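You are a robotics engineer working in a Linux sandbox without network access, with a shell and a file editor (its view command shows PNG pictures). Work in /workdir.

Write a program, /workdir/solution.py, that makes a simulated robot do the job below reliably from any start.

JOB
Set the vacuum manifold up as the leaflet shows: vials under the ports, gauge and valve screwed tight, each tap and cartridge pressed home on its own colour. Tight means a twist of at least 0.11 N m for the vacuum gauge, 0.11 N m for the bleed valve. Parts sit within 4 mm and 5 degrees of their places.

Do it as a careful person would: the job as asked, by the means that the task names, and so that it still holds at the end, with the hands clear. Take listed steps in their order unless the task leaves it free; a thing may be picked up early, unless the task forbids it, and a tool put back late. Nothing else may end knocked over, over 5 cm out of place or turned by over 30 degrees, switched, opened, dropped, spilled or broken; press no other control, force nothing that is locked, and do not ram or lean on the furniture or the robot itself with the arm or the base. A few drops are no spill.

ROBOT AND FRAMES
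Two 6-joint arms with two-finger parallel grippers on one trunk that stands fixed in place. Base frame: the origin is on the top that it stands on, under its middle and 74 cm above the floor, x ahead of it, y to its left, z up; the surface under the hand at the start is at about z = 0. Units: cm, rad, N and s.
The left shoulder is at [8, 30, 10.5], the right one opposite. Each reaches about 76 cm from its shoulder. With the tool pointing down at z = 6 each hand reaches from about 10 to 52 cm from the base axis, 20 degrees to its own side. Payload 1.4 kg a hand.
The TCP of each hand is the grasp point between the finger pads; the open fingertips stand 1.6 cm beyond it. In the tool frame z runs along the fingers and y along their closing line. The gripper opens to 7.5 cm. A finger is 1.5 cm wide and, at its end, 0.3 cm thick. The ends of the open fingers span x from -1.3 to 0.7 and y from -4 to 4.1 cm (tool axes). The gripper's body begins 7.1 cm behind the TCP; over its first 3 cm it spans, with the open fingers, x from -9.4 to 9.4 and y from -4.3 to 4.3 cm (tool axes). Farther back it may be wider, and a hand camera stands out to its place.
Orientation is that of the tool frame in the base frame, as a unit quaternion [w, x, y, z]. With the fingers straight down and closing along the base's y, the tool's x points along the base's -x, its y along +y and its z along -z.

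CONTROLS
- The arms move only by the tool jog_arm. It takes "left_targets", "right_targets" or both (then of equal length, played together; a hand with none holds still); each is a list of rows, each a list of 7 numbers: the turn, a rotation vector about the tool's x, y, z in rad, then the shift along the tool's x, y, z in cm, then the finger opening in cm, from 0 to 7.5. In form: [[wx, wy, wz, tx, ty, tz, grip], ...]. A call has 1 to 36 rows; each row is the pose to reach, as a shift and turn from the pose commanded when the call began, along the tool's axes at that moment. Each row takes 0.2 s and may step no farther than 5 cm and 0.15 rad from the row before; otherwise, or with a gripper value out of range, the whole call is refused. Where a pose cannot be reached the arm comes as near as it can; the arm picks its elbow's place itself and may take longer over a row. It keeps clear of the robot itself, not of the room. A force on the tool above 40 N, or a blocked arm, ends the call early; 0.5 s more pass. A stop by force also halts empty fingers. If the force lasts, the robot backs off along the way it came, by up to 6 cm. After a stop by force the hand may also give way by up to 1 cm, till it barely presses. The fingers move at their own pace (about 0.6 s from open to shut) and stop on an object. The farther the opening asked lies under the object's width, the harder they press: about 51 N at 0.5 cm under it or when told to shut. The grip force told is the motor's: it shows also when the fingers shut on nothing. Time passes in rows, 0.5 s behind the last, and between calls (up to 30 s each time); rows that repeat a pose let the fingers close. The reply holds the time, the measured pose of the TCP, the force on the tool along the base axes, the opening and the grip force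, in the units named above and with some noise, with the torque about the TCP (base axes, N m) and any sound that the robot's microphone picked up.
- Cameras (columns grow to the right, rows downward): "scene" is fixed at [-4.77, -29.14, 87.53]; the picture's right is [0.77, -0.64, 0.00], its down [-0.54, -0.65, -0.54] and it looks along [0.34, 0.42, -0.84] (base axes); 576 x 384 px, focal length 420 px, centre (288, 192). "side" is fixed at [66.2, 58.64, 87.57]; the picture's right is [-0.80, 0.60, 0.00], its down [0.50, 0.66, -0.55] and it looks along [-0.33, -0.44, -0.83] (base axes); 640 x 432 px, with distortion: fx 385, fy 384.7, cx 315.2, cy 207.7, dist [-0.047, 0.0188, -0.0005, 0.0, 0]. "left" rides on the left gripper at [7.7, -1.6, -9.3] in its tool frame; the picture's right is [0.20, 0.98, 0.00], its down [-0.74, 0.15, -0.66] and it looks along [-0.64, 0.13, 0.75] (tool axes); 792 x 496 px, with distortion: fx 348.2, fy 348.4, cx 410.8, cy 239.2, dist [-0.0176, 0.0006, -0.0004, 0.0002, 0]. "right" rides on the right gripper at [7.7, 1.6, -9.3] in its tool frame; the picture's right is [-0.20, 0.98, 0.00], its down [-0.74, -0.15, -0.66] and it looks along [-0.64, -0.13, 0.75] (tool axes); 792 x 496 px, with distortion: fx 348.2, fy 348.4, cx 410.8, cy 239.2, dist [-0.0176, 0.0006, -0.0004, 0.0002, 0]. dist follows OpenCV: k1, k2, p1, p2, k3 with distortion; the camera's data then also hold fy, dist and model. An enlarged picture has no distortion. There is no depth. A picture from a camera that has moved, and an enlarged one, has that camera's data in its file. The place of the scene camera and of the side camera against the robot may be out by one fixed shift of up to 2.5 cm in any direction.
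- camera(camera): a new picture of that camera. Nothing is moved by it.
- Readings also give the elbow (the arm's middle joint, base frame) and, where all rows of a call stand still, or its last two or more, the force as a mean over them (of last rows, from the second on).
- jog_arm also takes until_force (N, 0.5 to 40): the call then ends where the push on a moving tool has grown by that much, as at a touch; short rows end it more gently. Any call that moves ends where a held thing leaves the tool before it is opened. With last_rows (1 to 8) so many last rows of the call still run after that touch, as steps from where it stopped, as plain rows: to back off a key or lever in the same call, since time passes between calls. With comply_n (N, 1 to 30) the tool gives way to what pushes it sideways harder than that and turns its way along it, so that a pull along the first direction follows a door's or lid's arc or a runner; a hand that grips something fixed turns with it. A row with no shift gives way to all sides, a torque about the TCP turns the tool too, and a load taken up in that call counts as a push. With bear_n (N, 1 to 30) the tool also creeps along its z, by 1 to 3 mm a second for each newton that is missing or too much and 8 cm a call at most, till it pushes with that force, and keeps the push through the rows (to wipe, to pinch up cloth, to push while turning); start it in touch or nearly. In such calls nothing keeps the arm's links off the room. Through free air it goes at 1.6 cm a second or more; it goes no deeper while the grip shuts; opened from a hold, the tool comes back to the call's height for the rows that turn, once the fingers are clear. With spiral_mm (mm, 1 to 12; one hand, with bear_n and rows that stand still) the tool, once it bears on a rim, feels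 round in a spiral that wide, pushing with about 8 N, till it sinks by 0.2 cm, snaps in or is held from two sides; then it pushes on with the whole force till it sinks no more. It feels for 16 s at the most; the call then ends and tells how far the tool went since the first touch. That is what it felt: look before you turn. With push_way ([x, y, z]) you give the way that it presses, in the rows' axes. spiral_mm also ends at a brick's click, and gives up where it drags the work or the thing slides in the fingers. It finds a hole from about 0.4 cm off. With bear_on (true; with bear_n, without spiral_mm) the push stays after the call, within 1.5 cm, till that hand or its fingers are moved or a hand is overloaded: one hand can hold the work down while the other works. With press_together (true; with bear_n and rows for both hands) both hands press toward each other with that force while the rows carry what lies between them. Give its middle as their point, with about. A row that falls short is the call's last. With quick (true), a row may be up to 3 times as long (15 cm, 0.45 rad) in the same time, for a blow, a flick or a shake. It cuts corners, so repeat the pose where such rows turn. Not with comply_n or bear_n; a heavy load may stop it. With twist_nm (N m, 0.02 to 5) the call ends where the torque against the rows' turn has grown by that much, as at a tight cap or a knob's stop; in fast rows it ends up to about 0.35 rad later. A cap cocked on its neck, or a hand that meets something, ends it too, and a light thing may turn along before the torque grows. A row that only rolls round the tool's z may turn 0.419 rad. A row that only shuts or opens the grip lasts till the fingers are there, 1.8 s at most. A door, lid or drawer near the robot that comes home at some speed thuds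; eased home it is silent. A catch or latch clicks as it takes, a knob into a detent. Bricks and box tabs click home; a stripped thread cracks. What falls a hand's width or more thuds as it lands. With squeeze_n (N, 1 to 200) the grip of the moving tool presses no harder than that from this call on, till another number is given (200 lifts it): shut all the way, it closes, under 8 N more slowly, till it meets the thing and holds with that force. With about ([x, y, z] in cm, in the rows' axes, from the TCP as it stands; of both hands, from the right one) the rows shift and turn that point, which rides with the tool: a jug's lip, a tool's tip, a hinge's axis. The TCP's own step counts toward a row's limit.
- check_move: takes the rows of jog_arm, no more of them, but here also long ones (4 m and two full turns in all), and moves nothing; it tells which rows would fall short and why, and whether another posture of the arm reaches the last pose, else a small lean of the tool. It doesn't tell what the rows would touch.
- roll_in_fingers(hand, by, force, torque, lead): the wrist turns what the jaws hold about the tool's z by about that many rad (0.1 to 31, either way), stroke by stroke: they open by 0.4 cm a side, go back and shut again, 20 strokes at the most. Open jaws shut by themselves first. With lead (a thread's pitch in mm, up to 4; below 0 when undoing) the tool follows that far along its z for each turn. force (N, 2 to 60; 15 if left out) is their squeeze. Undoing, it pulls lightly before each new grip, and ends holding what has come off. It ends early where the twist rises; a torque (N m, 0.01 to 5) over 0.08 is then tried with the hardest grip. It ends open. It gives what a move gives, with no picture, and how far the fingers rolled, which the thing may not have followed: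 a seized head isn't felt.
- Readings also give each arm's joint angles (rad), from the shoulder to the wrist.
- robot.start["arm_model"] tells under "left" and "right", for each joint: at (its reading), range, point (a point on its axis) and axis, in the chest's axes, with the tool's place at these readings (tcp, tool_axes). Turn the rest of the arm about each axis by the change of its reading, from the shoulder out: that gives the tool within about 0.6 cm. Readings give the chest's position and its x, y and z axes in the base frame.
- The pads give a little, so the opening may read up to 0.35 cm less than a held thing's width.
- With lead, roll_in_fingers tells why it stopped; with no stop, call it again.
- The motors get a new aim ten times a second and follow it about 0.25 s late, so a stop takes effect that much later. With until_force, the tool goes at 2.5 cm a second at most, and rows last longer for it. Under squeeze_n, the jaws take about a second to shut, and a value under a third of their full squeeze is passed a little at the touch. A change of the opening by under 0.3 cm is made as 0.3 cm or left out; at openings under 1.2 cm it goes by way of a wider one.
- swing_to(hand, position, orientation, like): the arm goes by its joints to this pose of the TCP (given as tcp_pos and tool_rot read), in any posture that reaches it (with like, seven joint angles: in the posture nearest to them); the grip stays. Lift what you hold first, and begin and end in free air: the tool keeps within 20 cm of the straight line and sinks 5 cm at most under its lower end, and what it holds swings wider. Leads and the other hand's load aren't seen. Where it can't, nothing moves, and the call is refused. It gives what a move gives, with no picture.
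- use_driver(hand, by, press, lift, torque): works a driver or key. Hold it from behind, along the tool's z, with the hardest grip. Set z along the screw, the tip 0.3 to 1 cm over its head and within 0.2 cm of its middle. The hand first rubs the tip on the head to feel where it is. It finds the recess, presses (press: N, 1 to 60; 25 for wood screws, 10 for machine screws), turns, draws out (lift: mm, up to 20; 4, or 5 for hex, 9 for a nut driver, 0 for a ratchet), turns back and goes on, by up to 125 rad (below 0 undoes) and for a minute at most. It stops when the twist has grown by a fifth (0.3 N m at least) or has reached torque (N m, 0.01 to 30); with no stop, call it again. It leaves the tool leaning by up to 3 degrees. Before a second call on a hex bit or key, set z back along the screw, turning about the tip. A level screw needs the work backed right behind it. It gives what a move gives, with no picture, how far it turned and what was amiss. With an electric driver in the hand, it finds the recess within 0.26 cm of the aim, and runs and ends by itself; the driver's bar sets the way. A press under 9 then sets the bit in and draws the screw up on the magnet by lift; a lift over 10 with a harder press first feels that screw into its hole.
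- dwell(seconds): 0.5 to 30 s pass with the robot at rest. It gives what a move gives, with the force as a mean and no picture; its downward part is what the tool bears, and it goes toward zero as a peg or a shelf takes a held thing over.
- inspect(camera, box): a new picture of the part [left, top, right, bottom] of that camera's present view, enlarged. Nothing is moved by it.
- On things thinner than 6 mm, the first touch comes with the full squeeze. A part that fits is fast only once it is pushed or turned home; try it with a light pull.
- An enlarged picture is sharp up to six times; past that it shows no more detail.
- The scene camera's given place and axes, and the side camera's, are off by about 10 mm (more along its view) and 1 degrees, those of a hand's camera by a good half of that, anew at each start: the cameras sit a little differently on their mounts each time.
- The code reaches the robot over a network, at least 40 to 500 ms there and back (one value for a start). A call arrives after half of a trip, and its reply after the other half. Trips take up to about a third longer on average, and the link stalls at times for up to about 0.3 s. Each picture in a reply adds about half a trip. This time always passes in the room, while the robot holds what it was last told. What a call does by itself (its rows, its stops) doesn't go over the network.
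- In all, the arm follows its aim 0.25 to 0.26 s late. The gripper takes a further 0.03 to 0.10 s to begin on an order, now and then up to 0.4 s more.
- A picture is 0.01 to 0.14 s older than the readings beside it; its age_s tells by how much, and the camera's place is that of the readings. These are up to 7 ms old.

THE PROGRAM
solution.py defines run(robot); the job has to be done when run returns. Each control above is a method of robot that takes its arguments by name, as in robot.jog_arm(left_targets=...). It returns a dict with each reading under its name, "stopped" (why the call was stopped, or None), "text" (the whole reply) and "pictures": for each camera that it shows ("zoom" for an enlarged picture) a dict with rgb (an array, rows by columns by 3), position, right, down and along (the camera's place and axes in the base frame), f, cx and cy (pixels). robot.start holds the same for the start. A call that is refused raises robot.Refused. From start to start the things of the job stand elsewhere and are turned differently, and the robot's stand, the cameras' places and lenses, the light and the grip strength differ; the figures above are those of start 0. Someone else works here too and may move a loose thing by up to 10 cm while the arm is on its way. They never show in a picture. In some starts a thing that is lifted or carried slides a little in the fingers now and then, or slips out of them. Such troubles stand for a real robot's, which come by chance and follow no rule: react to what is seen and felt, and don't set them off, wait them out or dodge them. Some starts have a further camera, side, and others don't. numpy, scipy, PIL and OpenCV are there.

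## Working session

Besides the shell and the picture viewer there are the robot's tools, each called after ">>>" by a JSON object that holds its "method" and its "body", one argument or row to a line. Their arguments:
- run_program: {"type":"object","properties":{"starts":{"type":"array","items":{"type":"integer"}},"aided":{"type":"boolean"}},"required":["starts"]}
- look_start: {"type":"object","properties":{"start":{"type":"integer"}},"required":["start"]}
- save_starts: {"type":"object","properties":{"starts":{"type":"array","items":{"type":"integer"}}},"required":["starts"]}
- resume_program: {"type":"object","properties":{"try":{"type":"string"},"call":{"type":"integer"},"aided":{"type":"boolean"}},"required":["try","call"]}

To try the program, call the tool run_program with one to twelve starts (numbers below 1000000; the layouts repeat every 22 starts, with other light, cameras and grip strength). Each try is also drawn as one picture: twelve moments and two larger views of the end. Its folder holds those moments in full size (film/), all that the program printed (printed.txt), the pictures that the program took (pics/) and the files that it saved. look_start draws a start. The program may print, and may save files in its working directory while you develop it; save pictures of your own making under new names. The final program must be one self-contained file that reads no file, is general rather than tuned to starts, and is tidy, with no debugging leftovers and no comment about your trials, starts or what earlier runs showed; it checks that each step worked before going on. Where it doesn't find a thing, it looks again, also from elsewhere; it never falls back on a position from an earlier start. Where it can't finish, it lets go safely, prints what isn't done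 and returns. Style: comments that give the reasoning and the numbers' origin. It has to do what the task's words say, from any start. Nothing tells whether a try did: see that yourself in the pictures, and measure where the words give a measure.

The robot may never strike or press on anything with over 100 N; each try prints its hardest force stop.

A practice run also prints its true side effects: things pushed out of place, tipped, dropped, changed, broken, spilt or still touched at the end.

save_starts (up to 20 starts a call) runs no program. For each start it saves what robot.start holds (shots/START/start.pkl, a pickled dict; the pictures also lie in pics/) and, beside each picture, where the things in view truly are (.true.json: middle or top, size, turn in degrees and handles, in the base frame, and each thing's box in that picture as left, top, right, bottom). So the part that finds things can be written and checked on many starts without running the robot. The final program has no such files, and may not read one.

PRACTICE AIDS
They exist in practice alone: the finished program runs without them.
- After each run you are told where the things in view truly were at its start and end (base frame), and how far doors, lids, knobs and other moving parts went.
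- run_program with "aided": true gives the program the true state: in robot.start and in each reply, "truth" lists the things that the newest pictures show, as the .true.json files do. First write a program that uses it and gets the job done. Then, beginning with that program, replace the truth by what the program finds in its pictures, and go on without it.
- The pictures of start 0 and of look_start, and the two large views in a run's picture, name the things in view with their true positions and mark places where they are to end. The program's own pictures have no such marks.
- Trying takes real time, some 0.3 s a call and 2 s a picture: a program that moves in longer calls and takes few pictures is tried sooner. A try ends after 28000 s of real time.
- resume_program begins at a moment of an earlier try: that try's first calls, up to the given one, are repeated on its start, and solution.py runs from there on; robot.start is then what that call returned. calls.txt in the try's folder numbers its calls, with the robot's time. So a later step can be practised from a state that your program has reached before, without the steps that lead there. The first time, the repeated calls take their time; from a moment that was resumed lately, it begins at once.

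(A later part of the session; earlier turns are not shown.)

>>> {"method": "run_program", "body": {
  "starts": [33,34,35,36,37,38,39,40,41,42,43]
}}

```text
start 33: the program ran to its end; ended at 2542 s after 1119 calls; force stops 0; side effects: none; picture: runs/014_start33/film.png
truly, at the start (base frame, cm): manifold tank middle [20.5, 22.4, 5.0], turned 93.0 degrees; manifold tube rack middle [44.3, 49.1, 4.4], turned -90.0 degrees; manifold cover middle [14.5, 50.9, 3.1], turned 164.0 degrees; collection vial middle [34.9, -17.9, 3.8], turned -77.0 degrees; collection vial middle [39.3, 5.0, 3.8], turned -12.0 degrees; collection vial middle [63.0, -11.4, 3.8], turned -122.0 degrees; collection vial middle [33.6, -29.2, 3.8], turned 7.0 degrees; collection vial middle [52.4, 18.2, 3.8], turned -116.0 degrees; red manifold tap middle [43.8, -14.2, 0.5], turned -106.0 degrees; red cartridge middle [42.4, 21.5, 0.9], turned 74.0 degrees; yellow manifold tap middle [30.7, -23.4, 0.5], turned 179.0 degrees; yellow cartridge middle [26.2, -11.4, 0.9], turned 54.0 degrees; green manifold tap middle [59.0, -27.0, 0.5], turned -60.0 degrees; green cartridge middle [38.1, 13.6, 0.9], turned -6.0 degrees; blue manifold tap middle [43.5, 9.1, 0.5], turned 97.0 degrees; blue cartridge middle [43.0, -24.8, 0.9], turned -46.0 degrees
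truly, at the end (base frame, cm): manifold tank middle [20.5, 22.3, 5.0], turned 93.0 degrees; manifold tube rack middle [20.6, 21.0, 5.1], turned 93.0 degrees; manifold cover middle [20.6, 20.9, 11.1], turned 92.0 degrees; collection vial middle [22.9, 21.0, 4.9], turned -12.0 degrees; collection vial middle [23.2, 17.2, 4.9], turned 37.0 degrees; collection vial middle [22.6, 28.7, 4.9], turned 139.0 degrees; collection vial middle [23.4, 13.6, 4.9], turned 43.0 degrees; collection vial middle [22.8, 24.9, 4.9], turned -94.0 degrees; red manifold tap middle [43.8, -14.2, 0.5], turned -106.0 degrees; red cartridge middle [42.4, 21.5, 0.9], turned 74.0 degrees; yellow manifold tap middle [22.8, 17.4, 13.2], turned -124.0 degrees; yellow cartridge middle [26.2, -11.4, 0.9], turned 54.0 degrees; green manifold tap middle [22.7, 20.8, 13.2], turned -55.0 degrees; green cartridge middle [38.1, 13.6, 0.9], turned -6.0 degrees; blue manifold tap middle [22.5, 24.7, 13.3], turned -67.0 degrees; blue cartridge middle [43.0, -24.8, 0.9], turned -46.0 degrees
Trying again: the green tap does not sit in its place
Trying again: the green tap does not sit in its place
Trying again: the green tap does not sit in its place
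Trying again: the green tap does not sit in its place
Trying again: the jaws have not shut on the green tap as they should
Trying again: the yellow tap does not sit in its place
Trying again: the yellow tap does not sit in its place
Trying again: the yellow tap does not sit in its place
Trying again: the yellow tap does not sit in its place
Trying again: the yellow tap does not sit in its place
Trying again: the jaws have not shut on the yellow tap as they should
Trying again: the yellow tap does not sit in its place
Trying again: the yellow tap does not sit in its place
Trying again: the yellow tap does not sit in its place
Trying again: the yellow tap does not sit in its place
Trying again: no free way for the left arm
Trying again: the jaws have not shut on the yellow tap as they should
Trying again: no free way for the right arm
Trying again: the yellow tap does not sit in its place
Trying again: the yellow tap does not sit in its place
Trying again: the yellow tap does not sit in its place
Trying again: the jaws do not get round the blue tap
Trying again: the blue tap does not sit in its place
Trying again: the jaws do not get round the blue tap
Not done: valve, red tap, blue tap, purple tap, red cartridge, yellow cartridge, green cartridge, blue cartridge, purple cartridge

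start 34: the program ran to its end; ended at 2656 s after 1032 calls; force stops 0; side effects: none; picture: runs/014_start34/film.png
truly, at the start (base frame, cm): manifold tank middle [24.4, 19.4, 5.0], turned 89.0 degrees; manifold tube rack middle [39.3, 56.6, 4.4], turned -109.0 degrees; manifold cover middle [18.1, 49.0, 3.1], turned -100.0 degrees; collection vial middle [47.9, 5.3, 3.8], turned 52.0 degrees; collection vial middle [34.0, 23.7, 3.8], turned 96.0 degrees; collection vial middle [48.7, -21.9, 3.8], turned -175.0 degrees; collection vial middle [34.0, -7.4, 3.8], turned -124.0 degrees; collection vial middle [10.8, 15.8, 3.8], turned 39.0 degrees; red manifold tap middle [25.3, -12.6, 0.5], turned -105.0 degrees; red cartridge middle [36.8, -22.3, 0.9], turned 32.0 degrees; yellow manifold tap middle [45.1, -12.9, 0.5], turned -49.0 degrees; yellow cartridge middle [52.8, 10.0, 0.9], turned 50.0 degrees; green manifold tap middle [12.8, 3.0, 0.5], turned -170.0 degrees; green cartridge middle [41.7, 13.9, 0.9], turned 62.0 degrees; blue manifold tap middle [36.6, 5.7, 0.5], turned 88.0 degrees; blue cartridge middle [42.5, 7.9, 0.9], turned -34.0 degrees
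truly, at the end (base frame, cm): manifold tank middle [23.6, 16.9, 5.0], turned 87.0 degrees; manifold tube rack middle [23.7, 15.6, 5.1], turned 87.0 degrees; manifold cover middle [32.3, 31.1, 3.9], turned 126.0 degrees; collection vial middle [26.4, 19.4, 4.9], turned 118.0 degrees; collection vial middle [25.8, 7.9, 4.9], turned -171.0 degrees; collection vial middle [25.9, 11.8, 4.9], turned -68.0 degrees; collection vial middle [26.2, 15.6, 4.9], turned -132.0 degrees; collection vial middle [26.6, 23.1, 4.9], turned 66.0 degrees; red manifold tap middle [25.3, -12.6, 0.5], turned -105.0 degrees; red cartridge middle [36.8, -22.3, 0.9], turned 32.0 degrees; yellow manifold tap middle [45.1, -12.9, 0.5], turned -49.0 degrees; yellow cartridge middle [52.8, 10.0, 0.9], turned 50.0 degrees; green manifold tap middle [12.8, 3.0, 0.5], turned -170.0 degrees; green cartridge middle [41.7, 13.9, 0.9], turned 62.0 degrees; blue manifold tap middle [37.7, 46.0, 0.5], turned -151.0 degrees; blue cartridge middle [42.5, 7.9, 0.9], turned -34.0 degrees
Trying again: the left arm stopped: stopped in row 29 (left hand): the held thing left the tool; the commanded pose is now the measured one
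Trying again: the cover was not found
Trying again: the cover was not found
Trying again: the cover was not found
Trying again: the cover was not found
Trying again: the cover was not found
Trying again: the cover was not found
Trying again: the cover was not found
Trying again: the cover was not found
Trying again: the cover was not found
Trying again: the cover was not found
Trying again: the cover was not found
Not done: cover, gauge, valve, red tap, yellow tap, green tap, blue tap, purple tap, red cartridge, yellow cartridge, green cartridge, blue cartridge, purple cartridge

start 35: the program ran to its end; ended at 1343 s after 560 calls; force stops 0; side effects: spe valve is still touched; picture: runs/014_start35/film.png
truly, at the start (base frame, cm): manifold tank middle [18.9, 5.8, 5.0], turned 126.0 degrees; manifold tube rack middle [40.1, 52.8, 4.4], turned 59.0 degrees; manifold cover middle [26.3, 29.1, 3.1], turned 178.0 degrees; collection vial middle [57.4, -21.7, 3.8], turned -72.0 degrees; collection vial middle [36.0, -5.2, 3.8], turned -144.0 degrees; collection vial middle [22.3, -30.1, 3.8], turned -172.0 degrees; collection vial middle [42.4, -27.4, 3.8], turned 152.0 degrees; collection vial middle [55.2, -16.5, 3.8], turned 83.0 degrees; red manifold tap middle [17.1, -17.7, 0.5], turned -160.0 degrees; red cartridge middle [53.3, -8.9, 0.9], turned -60.0 degrees; yellow manifold tap middle [33.7, -21.1, 0.5], turned -177.0 degrees; yellow cartridge middle [43.1, -20.8, 0.9], turned -101.0 degrees; green manifold tap middle [48.5, -36.9, 0.5], turned 16.0 degrees; green cartridge middle [33.8, -14.8, 0.9], turned -85.0 degrees; blue manifold tap middle [37.7, 8.6, 0.5], turned 37.0 degrees; blue cartridge middle [9.9, -14.1, 0.9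], turned 99.0 degrees
truly, at the end (base frame, cm): manifold tank middle [18.9, 5.8, 5.0], turned 126.0 degrees; manifold tube rack middle [19.7, 4.6, 5.1], turned 126.0 degrees; manifold cover middle [19.7, 4.7, 11.1], turned 125.0 degrees; collection vial middle [26.2, -0.2, 4.9], turned -46.0 degrees; collection vial middle [23.9, 2.9, 4.9], turned 174.0 degrees; collection vial middle [19.5, 9.1, 4.9], turned -60.0 degrees; collection vial middle [17.3, 12.2, 4.9], turned -98.0 degrees; collection vial middle [21.7, 6.0, 4.9], turned 137.0 degrees; red manifold tap middle [17.1, -17.7, 0.5], turned -160.0 degrees; red cartridge middle [53.3, -8.9, 0.9], turned -60.0 degrees; yellow manifold tap middle [33.7, -21.1, 0.5], turned -177.0 degrees; yellow cartridge middle [43.1, -20.8, 0.9], turned -101.0 degrees; green manifold tap middle [48.5, -36.9, 0.5], turned 16.0 degrees; green cartridge middle [33.8, -14.8, 0.9], turned -85.0 degrees; blue manifold tap middle [37.7, 8.6, 0.5], turned 37.0 degrees; blue cartridge middle [9.9, -14.1, 0.9], turned 99.0 degrees
hould
Trying again: the jaws have not shut on the rack as they should
Trying again: the rack is not where it was seen
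Trying again: there is no spot to put the valve down
Trying again: there is no spot to put the valve down
Trying again: there is no spot to put the valve down
Trying again: there is no spot to put the valve down
Trying again: there is no spot to put the valve down
Trying again: there is no spot to put the valve down
Trying again: there is no spot to put the valve down
Trying again: there is no spot to put the valve down
Trying again: there is no spot to put the valve down
Trying again: there is no spot to put the valve down
Trying again: there is no spot to put the valve down
Trying again: there is no spot to put the valve down
Trying again: there is no spot to put the valve down
Trying again: there is no spot to put the valve down
Trying again: there is no spot to put the valve down
Trying again: there is no spot to put the valve down
Trying again: there is no spot to put the valve down
Trying again: there is no spot to put the valve down
Trying again: there is no spot to put the valve down
Trying again: there is no spot to put the valve down
Trying again: there is no spot to put the valve down
Trying again: there is no spot to put the valve down
Trying again: there is no spot to put the valve down
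Trying again: there is no spot to put the valve down
Trying again: there is no spot to put the valve down
Trying again: there is no spot to put the valve down
Trying again: there is no spot to put the valve down
Trying again: there is no spot to put the valve down
Trying again: there is no spot to put the valve down
Trying again: there is no spot to put the valve down
Trying again: there is no spot to put the valve down
Trying again: there is no spot to put the valve down
Trying again: there is no spot to put the valve down
Trying again: there is no spot to put the valve down
Trying again: there is no spot to put the valve down
Trying again: there is no spot to put the valve down
Trying again: there is no spot to put the valve down
Trying again: there is no spot to put the valve down
Trying again: there is no spot to put the valve down
Trying again: there is no spot to put the valve down
While leaving: there is no spot to put the valve down
While leaving: there is no spot to put the valve down
Not done: valve, red tap, yellow tap, green tap, blue tap, purple tap, red cartridge, yellow cartridge, green cartridge, blue cartridge, purple cartridge

start 36: the program ran to its end; ended at 1990 s after 1003 calls; force stops 2, the hardest at 41 N; side effects: none; picture: runs/014_start36/film.png
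truly, at the start (base frame, cm): manifold tank middle [31.0, 13.7, 5.0], turned -90.0 degrees; manifold tube rack middle [47.5, 46.3, 4.4], turned -84.0 degrees; manifold cover middle [26.9, 43.7, 3.1], turned 137.0 degrees; collection vial middle [53.6, 12.6, 3.8], turned -139.0 degrees; collection vial middle [20.5, 9.3, 3.8], turned -22.0 degrees; collection vial middle [16.6, -20.8, 3.8], turned -111.0 degrees; collection vial middle [18.7, 14.6, 3.8], turned -74.0 degrees; collection vial middle [27.7, -9.5, 3.8], turned -155.0 degrees; red manifold tap middle [33.4, -28.6, 0.5], turned -11.0 degrees; red cartridge middle [44.2, -10.3, 2.0], turned 46.0 degrees; yellow manifold tap middle [36.0, -5.4, 0.5], turned -165.0 degrees; yellow cartridge middle [14.2, -2.7, 0.9], turned 52.0 degrees; green manifold tap middle [35.8, -10.0, 0.5], turned 43.0 degrees; green cartridge middle [54.0, -10.5, 0.9], turned 70.0 degrees; blue manifold tap middle [45.9, 4.1, 0.5], turned -98.0 degrees; blue cartridge middle [17.1, -10.7, 0.9], turned -31.0 degrees
truly, at the end (base frame, cm): manifold tank middle [30.8, 14.1, 5.0], turned -92.0 degrees; manifold tube rack middle [31.1, 15.2, 5.1], turned -92.0 degrees; manifold cover middle [31.0, 10.9, 11.1], turned -91.0 degrees; collection vial middle [28.5, 7.8, 4.9], turned 150.0 degrees; collection vial middle [28.7, 19.0, 4.9], turned -23.0 degrees; collection vial middle [30.3, 17.8, 6.1], turned 103.0 degrees; collection vial middle [28.7, 15.3, 4.9], turned 47.0 degrees; collection vial middle [28.7, 3.4, 3.8], turned -40.0 degrees; red manifold tap middle [33.4, -28.6, 0.5], turned -11.0 degrees; red cartridge middle [44.2, -10.3, 2.0], turned 46.0 degrees; yellow manifold tap middle [36.0, -5.4, 0.5], turned -165.0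 degrees; yellow cartridge middle [14.2, -2.7, 0.9], turned 52.0 degrees; green manifold tap middle [35.8, -10.0, 0.5], turned 43.0 degrees; green cartridge middle [54.0, -10.5, 0.9], turned 70.0 degrees; blue manifold tap middle [45.9, 4.1, 0.5], turned -98.0 degrees; blue cartridge middle [17.1, -10.7, 0.9], turned -31.0 degrees
Trying again: the jaws have not shut on the vial 4 as they should
Trying again: the vial 4 does not sit in its place
Trying again: the manifold is not where it was seen
Trying again: the manifold is not where it was seen
Trying again: the manifold was not found
Trying again: the manifold is not where it was seen
Trying again: the manifold was not found
Trying again: the manifold is not where it was seen
Trying again: the manifold is not where it was seen
Trying again: the manifold was not found
Trying again: the manifold is not where it was seen
Trying again: the manifold was not found
Trying again: the jaws do not get round the vial 1
Trying again: the jaws do not get round the vial 1
Trying again: the jaws do not get round the vial 1
Trying again: the left arm stopped: stopped in row 6 (left hand): the force on the tool passed its limit at 40 N (the readings are from after the stop); the commanded pose is now the measured one
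Trying again: the left arm stopped: stopped in row 8 (left hand): the force on the tool passed its limit at 41 N (the readings are from after the stop); the commanded pose is now the measured one
Trying again: the jaws do not get round the vial 1
Trying again: the manifold is not where it was seen
Trying again: the vial 1 does not sit in its place
Trying again: the jaws do not get round the vial 1
Trying again: the jaws have not shut on the vial 1 as they should
Trying again: the jaws have not shut on the vial 1 as they should
Trying again: the vial 1 is not where it was seen
Trying again: the vial 5 does not sit in its place
Trying again: the vial 5 is not where it was seen
Trying again: the jaws do not get round the yellow tap
Trying again: the jaws do not get round the yellow tap
Trying again: the jaws do not get round the cover
Trying again: the cover does not sit in its place
Trying again: the cover does not sit in its place
Trying again: the cover does not sit in its place
Trying again: the cover does not sit in its place
Trying again: the manifold is not where it was seen
Trying again: the manifold was not found
Trying again: the cover does not sit in its place
Not done: vial 1, vial 5, cover, gauge, valve, red tap, yellow tap, green tap, blue tap, purple tap, red cartridge, yellow cartridge, green cartridge, blue cartridge, purple cartridge

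start 37: the program did not end by itself; ended at 743 s after 258 calls; force stops 0; side effects: none; picture: runs/014_start37/film.png
truly, at the start (base frame, cm): manifold tank middle [26.6, 11.8, 5.0], turned -91.0 degrees; manifold tube rack middle [47.9, 53.8, 4.4], turned -59.0 degrees; manifold cover middle [21.6, 44.5, 3.1], turned -9.0 degrees; collection vial middle [17.1, 14.1, 3.8], turned -153.0 degrees; collection vial middle [31.0, -9.2, 3.8], turned 147.0 degrees; collection vial middle [10.8, 5.5, 3.8], turned 145.0 degrees; collection vial middle [30.2, -21.4, 3.8], turned 1.0 degrees; collection vial middle [28.8, -30.0, 3.8], turned 140.0 degrees; red manifold tap middle [39.5, -25.5, 0.5], turned 28.0 degrees; red cartridge middle [12.4, -9.9, 0.9], turned -84.0 degrees; yellow manifold tap middle [12.4, -21.0, 0.5], turned -169.0 degrees; yellow cartridge middle [40.7, 4.4, 0.9], turned -39.0 degrees; green manifold tap middle [48.3, 5.7, 0.5], turned -155.0 degrees; green cartridge middle [41.1, 34.3, 0.9], turned -67.0 degrees; blue manifold tap middle [47.4, 25.9, 0.5], turned 16.0 degrees; blue cartridge middle [37.7, 20.1, 0.9], turned -105.0 degrees
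truly, at the end (base frame, cm): manifold tank middle [26.6, 11.8, 5.0], turned -91.0 degrees; manifold tube rack middle [44.9, 29.9, 5.4], turned -83.0 degrees; manifold cover middle [21.3, 44.5, 3.1], turned -10.0 degrees; collection vial middle [17.1, 14.1, 3.8], turned -153.0 degrees; collection vial middle [31.0, -9.2, 3.8], turned 147.0 degrees; collection vial middle [10.8, 5.5, 3.8], turned 145.0 degrees; collection vial middle [30.2, -21.4, 3.8], turned 1.0 degrees; collection vial middle [28.8, -30.0, 3.8], turned 140.0 degrees; red manifold tap middle [39.5, -25.5, 0.5], turned 28.0 degrees; red cartridge middle [12.4, -9.9, 0.9], turned -84.0 degrees; yellow manifold tap middle [12.4, -21.0, 0.5], turned -169.0 degrees; yellow cartridge middle [40.7, 4.4, 0.9], turned -39.0 degrees; green manifold tap middle [48.3, 5.7, 0.5], turned -155.0 degrees; green cartridge middle [40.6, 34.2, 0.9], turned 15.0 degrees; blue cartridge middle [37.8, 20.4, 0.9], turned -105.0 degrees; purple manifold tap middle [7.9, -9.3, 0.5], turned -5.0 degrees
Trying again: the left arm stopped: stopped in row 15 (left hand): the held thing left the tool; the commanded pose is now the measured one
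Trying again: the rack was not found
Trying again: the rack was not found

start 38: the program ran to its end; ended at 1567 s after 860 calls; force stops 1, the hardest at 40 N; side effects: none; picture: runs/014_start38/film.png
truly, at the start (base frame, cm): manifold tank middle [27.3, 14.2, 5.0], turned -112.0 degrees; manifold tube rack middle [48.1, 53.6, 4.4], turned 164.0 degrees; manifold cover middle [20.1, 48.7, 3.1], turned 152.0 degrees; collection vial middle [12.8, 0.2, 3.8], turned 147.0 degrees; collection vial middle [33.8, -16.3, 3.8], turned -32.0 degrees; collection vial middle [12.0, -12.4, 3.8], turned 68.0 degrees; collection vial middle [30.2, -24.8, 3.8], turned -50.0 degrees; collection vial middle [53.4, -28.2, 3.8], turned -128.0 degrees; red manifold tap middle [55.6, -21.5, 0.5], turned 44.0 degrees; red cartridge middle [36.2, -20.2, 0.9], turned -83.0 degrees; yellow manifold tap middle [39.2, 15.5, 0.5], turned 170.0 degrees; yellow cartridge middle [52.1, -11.3, 0.9], turned -81.0 degrees; green manifold tap middle [44.0, -14.5, 0.5], turned -20.0 degrees; green cartridge middle [62.5, -17.9, 0.9], turned -122.0 degrees; blue manifold tap middle [33.7, -6.8, 0.5], turned 153.0 degrees; blue cartridge middle [38.2, -29.7, 0.9], turned -133.0 degrees
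truly, at the end (base frame, cm): manifold tank middle [29.6, 12.3, 5.0], turned -119.0 degrees; manifold tube rack middle [30.3, 13.5, 5.1], turned -119.0 degrees; manifold cover middle [38.7, 9.1, 8.7], turned -74.0 degrees; collection vial middle [28.3, 14.6, 4.9], turned 167.0 degrees; collection vial middle [24.5, 8.1, 4.9], turned -68.0 degrees; collection vial middle [30.1, 17.9, 4.9], turned 174.0 degrees; collection vial middle [26.3, 11.4, 4.9], turned 68.0 degrees; collection vial middle [31.9, 21.4, 4.9], turned 15.0 degrees; red manifold tap middle [55.6, -21.5, 0.5], turned 44.0 degrees; red cartridge middle [36.2, -20.2, 0.9], turned -83.0 degrees; yellow manifold tap middle [39.3, 15.5, 0.5], turned 170.0 degrees; yellow cartridge middle [52.1, -11.3, 0.9], turned -81.0 degrees; green manifold tap middle [44.0, -14.5, 0.5], turned -20.0 degrees; green cartridge middle [62.5, -17.9, 0.9], turned -122.0 degrees; blue manifold tap middle [33.7, -6.8, 0.5], turned 153.0 degrees; blue cartridge middle [38.2, -29.7, 0.9], turned -133.0 degrees
Trying again: the vial 5 does not go in
Trying again: the vial 5 does not sit in its place
Trying again: the vial 5 is not where it was seen
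Trying again: the manifold is not where it was seen
Trying again: the manifold was not found
Trying again: the cover does not sit in its place
Trying again: the jaws do not get round the cover
Trying again: the jaws do not get round the cover
Trying again: the cover does not sit in its place
Trying again: the jaws do not get round the cover
Trying again: the cover does not sit in its place
Trying again: the cover does not sit in its place
Trying again: the cover does not sit in its place
While leaving: the right arm stopped: stopped in row 2 (right hand): the force on the tool passed its limit at 40 N (the readings are from after the stop); the commanded pose is now the measured one
Not done: cover, gauge, valve, red tap, yellow tap, green tap, blue tap, purple tap, red cartridge, yellow cartridge, green cartridge, blue cartridge, purple cartridge

start 39: the program ran to its end; ended at 1996 s after 990 calls; force stops 0; side effects: spe tap red is still touched; picture: runs/014_start39/film.png
truly, at the start (base frame, cm): manifold tank middle [31.0, 18.7, 5.0], turned -90.0 degrees; manifold tube rack middle [44.3, 46.0, 4.4], turned -82.0 degrees; manifold cover middle [21.1, 46.2, 3.1], turned -171.0 degrees; collection vial middle [34.8, -17.1, 3.8], turned 153.0 degrees; collection vial middle [56.1, -3.7, 3.8], turned -118.0 degrees; collection vial middle [12.4, -20.8, 3.8], turned 32.0 degrees; collection vial middle [44.9, -9.5, 3.8], turned 178.0 degrees; red manifold tap middle [46.3, -30.6, 0.5], turned 12.0 degrees; red cartridge middle [12.0, 14.3, 0.9], turned -163.0 degrees; yellow manifold tap middle [11.2, 0.5, 0.5], turned -97.0 degrees; yellow cartridge middle [61.0, -9.9, 0.9], turned 136.0 degrees; green manifold tap middle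 [20.4, -11.2, 0.5], turned 175.0 degrees; green cartridge middle [15.8, -9.1, 0.9], turned 83.0 degrees; blue manifold tap middle [40.9, 9.8, 0.5], turned 83.0 degrees; blue cartridge middle [30.7, -21.8, 0.9], turned -66.0 degrees; purple manifold tap middle [12.5, 6.2, 0.5], turned -5.0 degrees
truly, at the end (base frame, cm): manifold tank middle [29.5, 16.1, 5.0], turned -90.0 degrees; manifold tube rack middle [29.6, 17.5, 5.1], turned -89.0 degrees; manifold cover middle [29.5, 17.6, 11.1], turned -90.0 degrees; collection vial middle [27.2, 9.8, 4.9], turned -157.0 degrees; collection vial middle [27.2, 25.1, 4.9], turned -147.0 degrees; collection vial middle [27.1, 21.2, 4.9], turned 25.0 degrees; collection vial middle [27.3, 13.6, 4.9], turned -147.0 degrees; red manifold tap middle [46.3, -30.7, 3.7], turned 12.0 degrees; red cartridge middle [12.0, 14.3, 0.9], turned -163.0 degrees; yellow manifold tap middle [27.0, 21.7, 13.2], turned -171.0 degrees; yellow cartridge middle [61.0, -9.9, 0.9], turned 136.0 degrees; green manifold tap middle [11.9, 28.6, 0.5], turned 11.0 degrees; green cartridge middle [15.8, -9.1, 0.9], turned 83.0 degrees; blue manifold tap middle [40.9, 9.8, 0.5], turned 83.0 degrees; blue cartridge middle [30.7, -21.8, 0.9], turned -66.0 degrees; purple manifold tap middle [26.8, 9.8, 13.3], turned -51.0 degrees
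ying again: there is no spot to put the red tap down
Trying again: there is no spot to put the red tap down
Trying again: there is no spot to put the red tap down
Trying again: there is no spot to put the red tap down
Trying again: there is no spot to put the red tap down
Trying again: there is no spot to put the red tap down
Trying again: there is no spot to put the red tap down
Trying again: there is no spot to put the red tap down
Trying again: there is no spot to put the red tap down
Trying again: there is no spot to put the red tap down
Trying again: there is no spot to put the red tap down
Trying again: there is no spot to put the red tap down
Trying again: there is no spot to put the red tap down
Trying again: there is no spot to put the red tap down
Trying again: there is no spot to put the red tap down
Trying again: there is no spot to put the red tap down
Trying again: there is no spot to put the red tap down
Trying again: there is no spot to put the red tap down
Trying again: there is no spot to put the red tap down
Trying again: there is no spot to put the red tap down
Trying again: there is no spot to put the red tap down
Trying again: there is no spot to put the red tap down
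Trying again: there is no spot to put the red tap down
Trying again: there is no spot to put the red tap down
Trying again: there is no spot to put the red tap down
Trying again: there is no spot to put the red tap down
Trying again: there is no spot to put the red tap down
Trying again: there is no spot to put the red tap down
Trying again: there is no spot to put the red tap down
Trying again: there is no spot to put the red tap down
Trying again: there is no spot to put the red tap down
Trying again: there is no spot to put the red tap down
Trying again: there is no spot to put the red tap down
Trying again: there is no spot to put the red tap down
Trying again: there is no spot to put the red tap down
Trying again: there is no spot to put the red tap down
Trying again: there is no spot to put the red tap down
Trying again: there is no spot to put the red tap down
Trying again: there is no spot to put the red tap down
Trying again: there is no spot to put the red tap down
Trying again: there is no spot to put the red tap down
While leaving: there is no spot to put the red tap down
While leaving: there is no spot to put the red tap down
Not done: red tap, yellow tap, green tap, blue tap, red cartridge, yellow cartridge, green cartridge, blue cartridge, purple cartridge

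start 40: the program ran to its end; ended at 2539 s after 1458 calls; force stops 0; side effects: none; picture: runs/014_start40/film.png
truly, at the start (base frame, cm): manifold tank middle [20.3, -0.2, 5.0], turned -179.0 degrees; manifold tube rack middle [46.2, 49.8, 4.4], turned -134.0 degrees; manifold cover middle [22.6, 47.0, 3.1], turned 100.0 degrees; collection vial middle [53.3, -3.8, 3.8], turned 71.0 degrees; collection vial middle [54.2, -13.5, 3.8], turned 40.0 degrees; collection vial middle [47.8, -2.0, 3.8], turned 128.0 degrees; collection vial middle [39.9, -5.1, 3.8], turned 171.0 degrees; collection vial middle [26.1, -32.4, 3.8], turned 35.0 degrees; red manifold tap middle [23.1, -27.1, 0.5], turned 162.0 degrees; red cartridge middle [37.4, 13.6, 0.9], turned 8.0 degrees; yellow manifold tap middle [66.5, -16.5, 0.5], turned -91.0 degrees; yellow cartridge middle [25.7, -19.6, 0.9], turned -121.0 degrees; green manifold tap middle [45.9, -33.5, 0.5], turned 25.0 degrees; green cartridge middle [29.3, 22.2, 0.9], turned 118.0 degrees; blue manifold tap middle [53.2, 1.0, 0.5], turned 26.0 degrees; blue cartridge middle [39.0, -0.3, 0.9], turned 21.0 degrees
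truly, at the end (base frame, cm): manifold tank middle [20.3, -0.3, 5.0], turned -180.0 degrees; manifold tube rack middle [21.7, -0.4, 5.1], turned -180.0 degrees; manifold cover middle [21.5, -0.4, 11.1], turned -180.0 degrees; collection vial middle [21.8, 1.9, 4.9], turned 119.0 degrees; collection vial middle [25.5, 2.0, 4.9], turned 102.0 degrees; collection vial middle [17.9, 2.0, 4.9], turned 166.0 degrees; collection vial middle [14.1, 1.9, 4.9], turned -134.0 degrees; collection vial middle [29.3, 2.1, 4.9], turned -167.0 degrees; red manifold tap middle [29.3, 1.8, 13.3], turned 39.0 degrees; red cartridge middle [37.4, 13.6, 0.9], turned 8.0 degrees; yellow manifold tap middle [66.5, -16.5, 0.5], turned -91.0 degrees; yellow cartridge middle [25.7, -19.6, 0.9], turned -121.0 degrees; green manifold tap middle [45.9, -33.5, 0.5], turned 25.0 degrees; green cartridge middle [29.3, 22.2, 0.9], turned 118.0 degrees; blue manifold tap middle [53.2, 1.0, 0.5], turned 26.0 degrees; blue cartridge middle [39.0, -0.3, 0.9], turned 21.0 degrees
Trying again: the rack does not go in
Trying again: the rack does not go in
Trying again: the left arm stopped: short by 0.5 cm and 0.0 rad
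Trying again: the left arm stopped: short by 0.4 cm and 0.035 rad
Trying again: the cover is not where it was seen
Trying again: the left arm stopped: short by 1.2 cm and 0.105 rad
Trying again: the right arm stopped: short by 0.0 cm and 0.052 rad
Trying again: the red tap does not sit in its place
Trying again: the jaws have not shut on the red tap as they should
Trying again: the red tap does not sit in its place
Trying again: the red tap does not sit in its place
Trying again: the red tap does not sit in its place
Trying again: the red tap does not sit in its place
Trying again: the red tap does not sit in its place
Trying again: the red tap does not sit in its place
Trying again: no free way for the left arm
Trying again: the red tap does not sit in its place
Trying again: the red tap does not sit in its place
Trying again: the red tap does not sit in its place
Trying again: the red tap does not sit in its place
Trying again: no free way for the right arm
Trying again: no free way for the right arm
Trying again: no free way for the left arm
Trying again: no free way for the right arm
Trying again: no free way for the right arm
Trying again: the red tap does not sit in its place
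Trying again: the red tap does not sit in its place
Trying again: the red tap does not sit in its place
Trying again: the red tap does not sit in its place
Trying again: the red tap does not sit in its place
Trying again: the red tap does not sit in its place
Trying again: the red tap does not sit in its place
Trying again: the red tap does not sit in its place
Trying again: the red tap does not sit in its place
Trying again: the red tap does not sit in its place
Trying again: the red tap does not sit in its place
Trying again: the red tap does not sit in its place
Not done: red tap, yellow tap, green tap, blue tap, purple tap, red cartridge, yellow cartridge, green cartridge, blue cartridge, purple cartridge

start 41: the program ran to its end; ended at 2549 s after 1129 calls; force stops 0; side effects: none; picture: runs/014_start41/film.png
truly, at the start (base frame, cm): manifold tank middle [23.9, -14.1, 5.0], turned -83.0 degrees; manifold tube rack middle [52.1, 26.2, 4.4], turned 134.0 degrees; manifold cover middle [18.2, 12.9, 3.1], turned -80.0 degrees; collection vial middle [54.1, -46.6, 3.8], turned 71.0 degrees; collection vial middle [52.4, -18.1, 3.8], turned -173.0 degrees; collection vial middle [42.2, -0.8, 3.8], turned 50.0 degrees; collection vial middle [60.1, -47.3, 3.8], turned -100.0 degrees; collection vial middle [46.5, -54.6, 3.8], turned -62.0 degrees; red manifold tap middle [46.6, -24.8, 0.5], turned -131.0 degrees; red cartridge middle [35.7, -43.0, 0.9], turned -94.0 degrees; yellow manifold tap middle [33.7, -36.4, 0.5], turned 135.0 degrees; yellow cartridge middle [44.3, -39.6, 0.9], turned 78.0 degrees; green manifold tap middle [35.7, -20.8, 0.5], turned -29.0 degrees; green cartridge middle [39.3, -10.1, 0.9], turned -81.0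 degrees; blue manifold tap middle [52.4, -26.1, 0.5], turned 116.0 degrees; blue cartridge middle [45.9, -20.0, 0.9], turned 50.0 degrees
truly, at the end (base frame, cm): manifold tank middle [24.5, -16.5, 5.0], turned -82.0 degrees; manifold tube rack middle [24.6, -15.3, 5.1], turned -82.0 degrees; manifold cover middle [24.5, -15.3, 11.1], turned -81.0 degrees; collection vial middle [21.7, -12.0, 4.9], turned -142.0 degrees; collection vial middle [22.8, -19.6, 4.9], turned 165.0 degrees; collection vial middle [23.4, -23.3, 4.9], turned -21.0 degrees; collection vial middle [22.2, -15.8, 4.9], turned 29.0 degrees; collection vial middle [21.1, -8.3, 4.9], turned -11.0 degrees; red manifold tap middle [21.1, -7.8, 13.2], turned 164.0 degrees; red cartridge middle [35.7, -43.0, 0.9], turned -94.0 degrees; yellow manifold tap middle [21.8, -11.6, 13.2], turned 143.0 degrees; yellow cartridge middle [44.3, -39.6, 0.9], turned 78.0 degrees; green manifold tap middle [22.4, -15.4, 13.2], turned 140.0 degrees; green cartridge middle [39.3, -10.1, 0.9], turned -81.0 degrees; blue manifold tap middle [22.9, -19.1, 13.2], turned 141.0 degrees; blue cartridge middle [45.9, -20.0, 0.9], turned 50.0 degrees
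Trying again: the cover does not go in
Trying again: the right arm stopped: stopped in row 4 (right hand): the held thing left the tool; the commanded pose is now the measured one
Trying again: the red tap does not sit in its place
Trying again: the purple tap does not sit in its place
Trying again: the blue tap does not sit in its place
Trying again: the blue tap does not sit in its place
Trying again: the yellow tap does not sit in its place
Trying again: the yellow tap does not sit in its place
Trying again: the yellow tap does not sit in its place
Trying again: the yellow tap does not sit in its place
Trying again: the green tap does not sit in its place
Trying again: the green tap does not sit in its place
Trying again: the green tap does not sit in its place
Trying again: the green tap does not sit in its place
Not done: green tap, red cartridge, yellow cartridge, green cartridge, blue cartridge, purple cartridge

start 42: the program ran to its end; ended at 1756 s after 740 calls; force stops 0; side effects: none; picture: runs/014_start42/film.png
truly, at the start (base frame, cm): manifold tank middle [18.6, -2.0, 5.0], turned -179.0 degrees; manifold tube rack middle [49.4, 16.8, 4.4], turned -80.0 degrees; manifold cover middle [28.8, 27.6, 3.1], turned 78.0 degrees; collection vial middle [49.4, 2.2, 3.8], turned -112.0 degrees; collection vial middle [38.5, -59.2, 3.8], turned 149.0 degrees; collection vial middle [45.2, -35.0, 3.8], turned -161.0 degrees; collection vial middle [43.3, -29.3, 3.8], turned -43.0 degrees; collection vial middle [54.5, -35.8, 3.8], turned -65.0 degrees; red manifold tap middle [36.0, -26.7, 0.5], turned -34.0 degrees; red cartridge middle [37.5, -14.0, 0.9], turned -100.0 degrees; yellow manifold tap middle [39.6, -55.5,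 0.5], turned -75.0 degrees; yellow cartridge middle [48.7, -19.8, 0.9], turned -176.0 degrees; green manifold tap middle [52.4, -46.4, 0.5], turned 4.0 degrees; green cartridge middle [38.9, 3.1, 0.9], turned -105.0 degrees; blue manifold tap middle [23.3, -25.1, 0.5], turned -70.0 degrees; blue cartridge middle [42.4, -10.0, 0.9], turned -76.0 degrees
truly, at the end (base frame, cm): manifold tank middle [18.1, -3.5, 5.0], turned 172.0 degrees; manifold tube rack middle [19.4, -3.6, 5.1], turned 172.0 degrees; manifold cover middle [11.0, -54.3, 3.1], turned 11.0 degrees; collection vial middle [19.8, -1.1, 4.9], turned -77.0 degrees; collection vial middle [27.3, -2.3, 4.9], turned -151.0 degrees; collection vial middle [12.2, 0.0, 4.9], turned -119.0 degrees; collection vial middle [16.1, -0.6, 4.9], turned 99.0 degrees; collection vial middle [23.6, -1.7, 4.9], turned 51.0 degrees; red manifold tap middle [36.0, -26.7, 0.5], turned -34.0 degrees; red cartridge middle [37.5, -14.0, 0.9], turned -100.0 degrees; yellow manifold tap middle [39.6, -55.5, 0.5], turned -75.0 degrees; yellow cartridge middle [48.7, -19.8, 0.9], turned -176.0 degrees; green manifold tap middle [52.4, -46.4, 0.5], turned 4.0 degrees; green cartridge middle [38.9, 3.1, 0.9], turned -105.0 degrees; blue manifold tap middle [23.3, -25.1, 0.5], turned -70.0 degrees; blue cartridge middle [42.4, -10.0, 0.9], turned -76.0 degrees
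Trying again: the left arm stopped: short by 1.6 cm and 0.087 rad
Trying again: the vial 5 is not where it was seen
Trying again: the vial 5 is not where it was seen
Trying again: the cover does not go in
Trying again: the jaws do not get round the cover
Trying again: the cover does not sit in its place
Trying again: the manifold is not where it was seen
Trying again: the manifold was not found
Trying again: the cover does not sit in its place
Trying again: the manifold is not where it was seen
Trying again: the manifold was not found
Trying again: the manifold is not where it was seen
Trying again: the manifold was not found
Not done: cover, gauge, valve, red tap, yellow tap, green tap, blue tap, purple tap, red cartridge, yellow cartridge, green cartridge, blue cartridge, purple cartridge

start 43: the program ran to its end; ended at 2516 s after 1205 calls; force stops 1, the hardest at 40 N; side effects: none; picture: runs/014_start43/film.png
truly, at the start (base frame, cm): manifold tank middle [20.0, 13.3, 5.0], turned 20.0 degrees; manifold tube rack middle [50.8, 46.6, 4.4], turned -18.0 degrees; manifold cover middle [26.8, 44.6, 3.1], turned 121.0 degrees; collection vial middle [16.0, -11.5, 3.8], turned -164.0 degrees; collection vial middle [64.2, -14.3, 3.8], turned 70.0 degrees; collection vial middle [42.9, 5.6, 3.8], turned -124.0 degrees; collection vial middle [37.4, 2.2, 3.8], turned -166.0 degrees; collection vial middle [24.8, -20.5, 3.8], turned 18.0 degrees; red manifold tap middle [44.3, -33.4, 0.5], turned 100.0 degrees; red cartridge middle [40.6, 13.5, 0.9], turned -133.0 degrees; yellow manifold tap middle [43.1, -22.8, 0.5], turned -158.0 degrees; yellow cartridge middle [23.0, -6.5, 0.9], turned -55.0 degrees; green manifold tap middle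 [57.0, -25.3, 0.5], turned -165.0 degrees; green cartridge middle [31.4, -3.7, 0.9], turned -43.0 degrees; blue manifold tap middle [58.1, -16.2, 0.5], turned -6.0 degrees; blue cartridge middle [36.6, -35.4, 0.9], turned -171.0 degrees
truly, at the end (base frame, cm): manifold tank middle [20.2, 13.1, 5.0], turned 19.0 degrees; manifold tube rack middle [45.7, 48.9, 4.4], turned 137.0 degrees; manifold cover middle [19.1, 12.7, 11.1], turned 20.0 degrees; collection vial middle [16.0, -11.5, 3.8], turned -164.0 degrees; collection vial middle [64.2, -14.3, 3.8], turned 70.0 degrees; collection vial middle [42.9, 5.6, 3.8], turned -124.0 degrees; collection vial middle [37.4, 2.2, 3.8], turned -166.0 degrees; collection vial middle [24.8, -20.5, 3.8], turned 18.0 degrees; red manifold tap middle [44.3, -33.4, 0.5], turned 100.0 degrees; red cartridge middle [40.6, 13.5, 0.9], turned -133.0 degrees; yellow manifold tap middle [43.1, -22.8, 0.5], turned -158.0 degrees; yellow cartridge middle [23.0, -6.5, 0.9], turned -55.0 degrees; green manifold tap middle [19.7, 10.3, 13.2], turned -53.0 degrees; green cartridge middle [31.4, -3.7, 0.9], turned -43.0 degrees; blue manifold tap middle [23.2, 11.6, 13.3], turned -71.0 degrees; blue cartridge middle [36.6, -35.4, 0.9], turned -171.0 degrees
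Trying again: the rack does not go in
Trying again: the rack does not go in
Trying again: the left arm stopped: stopped in row 2 (left hand): the force on the tool passed its limit at 40 N (the readings are from after the stop); the commanded pose is now the measured one
Trying again: the jaws do not get round the rack
Trying again: the jaws do not get round the rack
Trying again: the jaws do not get round the rack
Trying again: the jaws do not get round the rack
Trying again: the jaws do not get round the rack
Trying again: the jaws do not get round the rack
Trying again: the jaws do not get round the rack
Trying again: the jaws do not get round the rack
Trying again: the left arm stopped: stopped in row 4 (left hand): the held thing left the tool; the commanded pose is now the measured one
Trying again: the left arm stopped: short by 0.0 cm and 0.052 rad
Trying again: the jaws do not get round the green tap
Trying again: the green tap does not sit in its place
Trying again: the green tap does not sit in its place
Trying again: the green tap does not sit in its place
Trying again: the green tap does not sit in its place
Trying again: the green tap does not sit in its place
Trying again: the purple tap does not go in
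Trying again: the purple tap does not sit in its place
Trying again: the purple tap does not sit in its place
Trying again: the jaws have not shut on the purple tap as they should
Trying again: the jaws have not shut on the purple tap as they should
Trying again: the jaws have not shut on the purple tap as they should
Trying again: the jaws have not shut on the purple tap as they should
Trying again: the jaws have not shut on the purple tap as they should
Trying again: the purple tap does not sit in its place
Trying again: the purple tap does not sit in its place
Trying again: the purple tap does not sit in its place
Trying again: the purple tap does not sit in its place
Not done: rack, vial 1, vial 2, vial 3, vial 4, vial 5, red tap, yellow tap, purple tap, red cartridge, yellow cartridge, green cartridge, blue cartridge, purple cartridge
```

```bash
cd /workdir; ls; wc -l src/*; ls runs | tail -15
```

```text
dev
dump.py
dump2.py
old
pics
runs
shots
solution.py
src
start0
tools_montage.py
v
      0 src/__pycache__
    197 src/a_geom.py
    338 src/b_vision.py
    203 src/c_shapes.py
    165 src/d_calib.py
    164 src/e_world.py
    196 src/f_arm.py
    255 src/g_plan.py
    157 src/h_eyes.py
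      7 src/head.txt
    319 src/i_find.py
    283 src/j_survey.py
    200 src/k_hands.py
    196 src/l_fit.py
    403 src/m_job.py
   3083 total
011_start4
011_start9
012_start4
013_start4
014_start33
014_start34
014_start35
014_start36
014_start37
014_start38
014_start39
014_start40
014_start41
014_start42
014_start43wc: src/__pycache__: Is a directory
```

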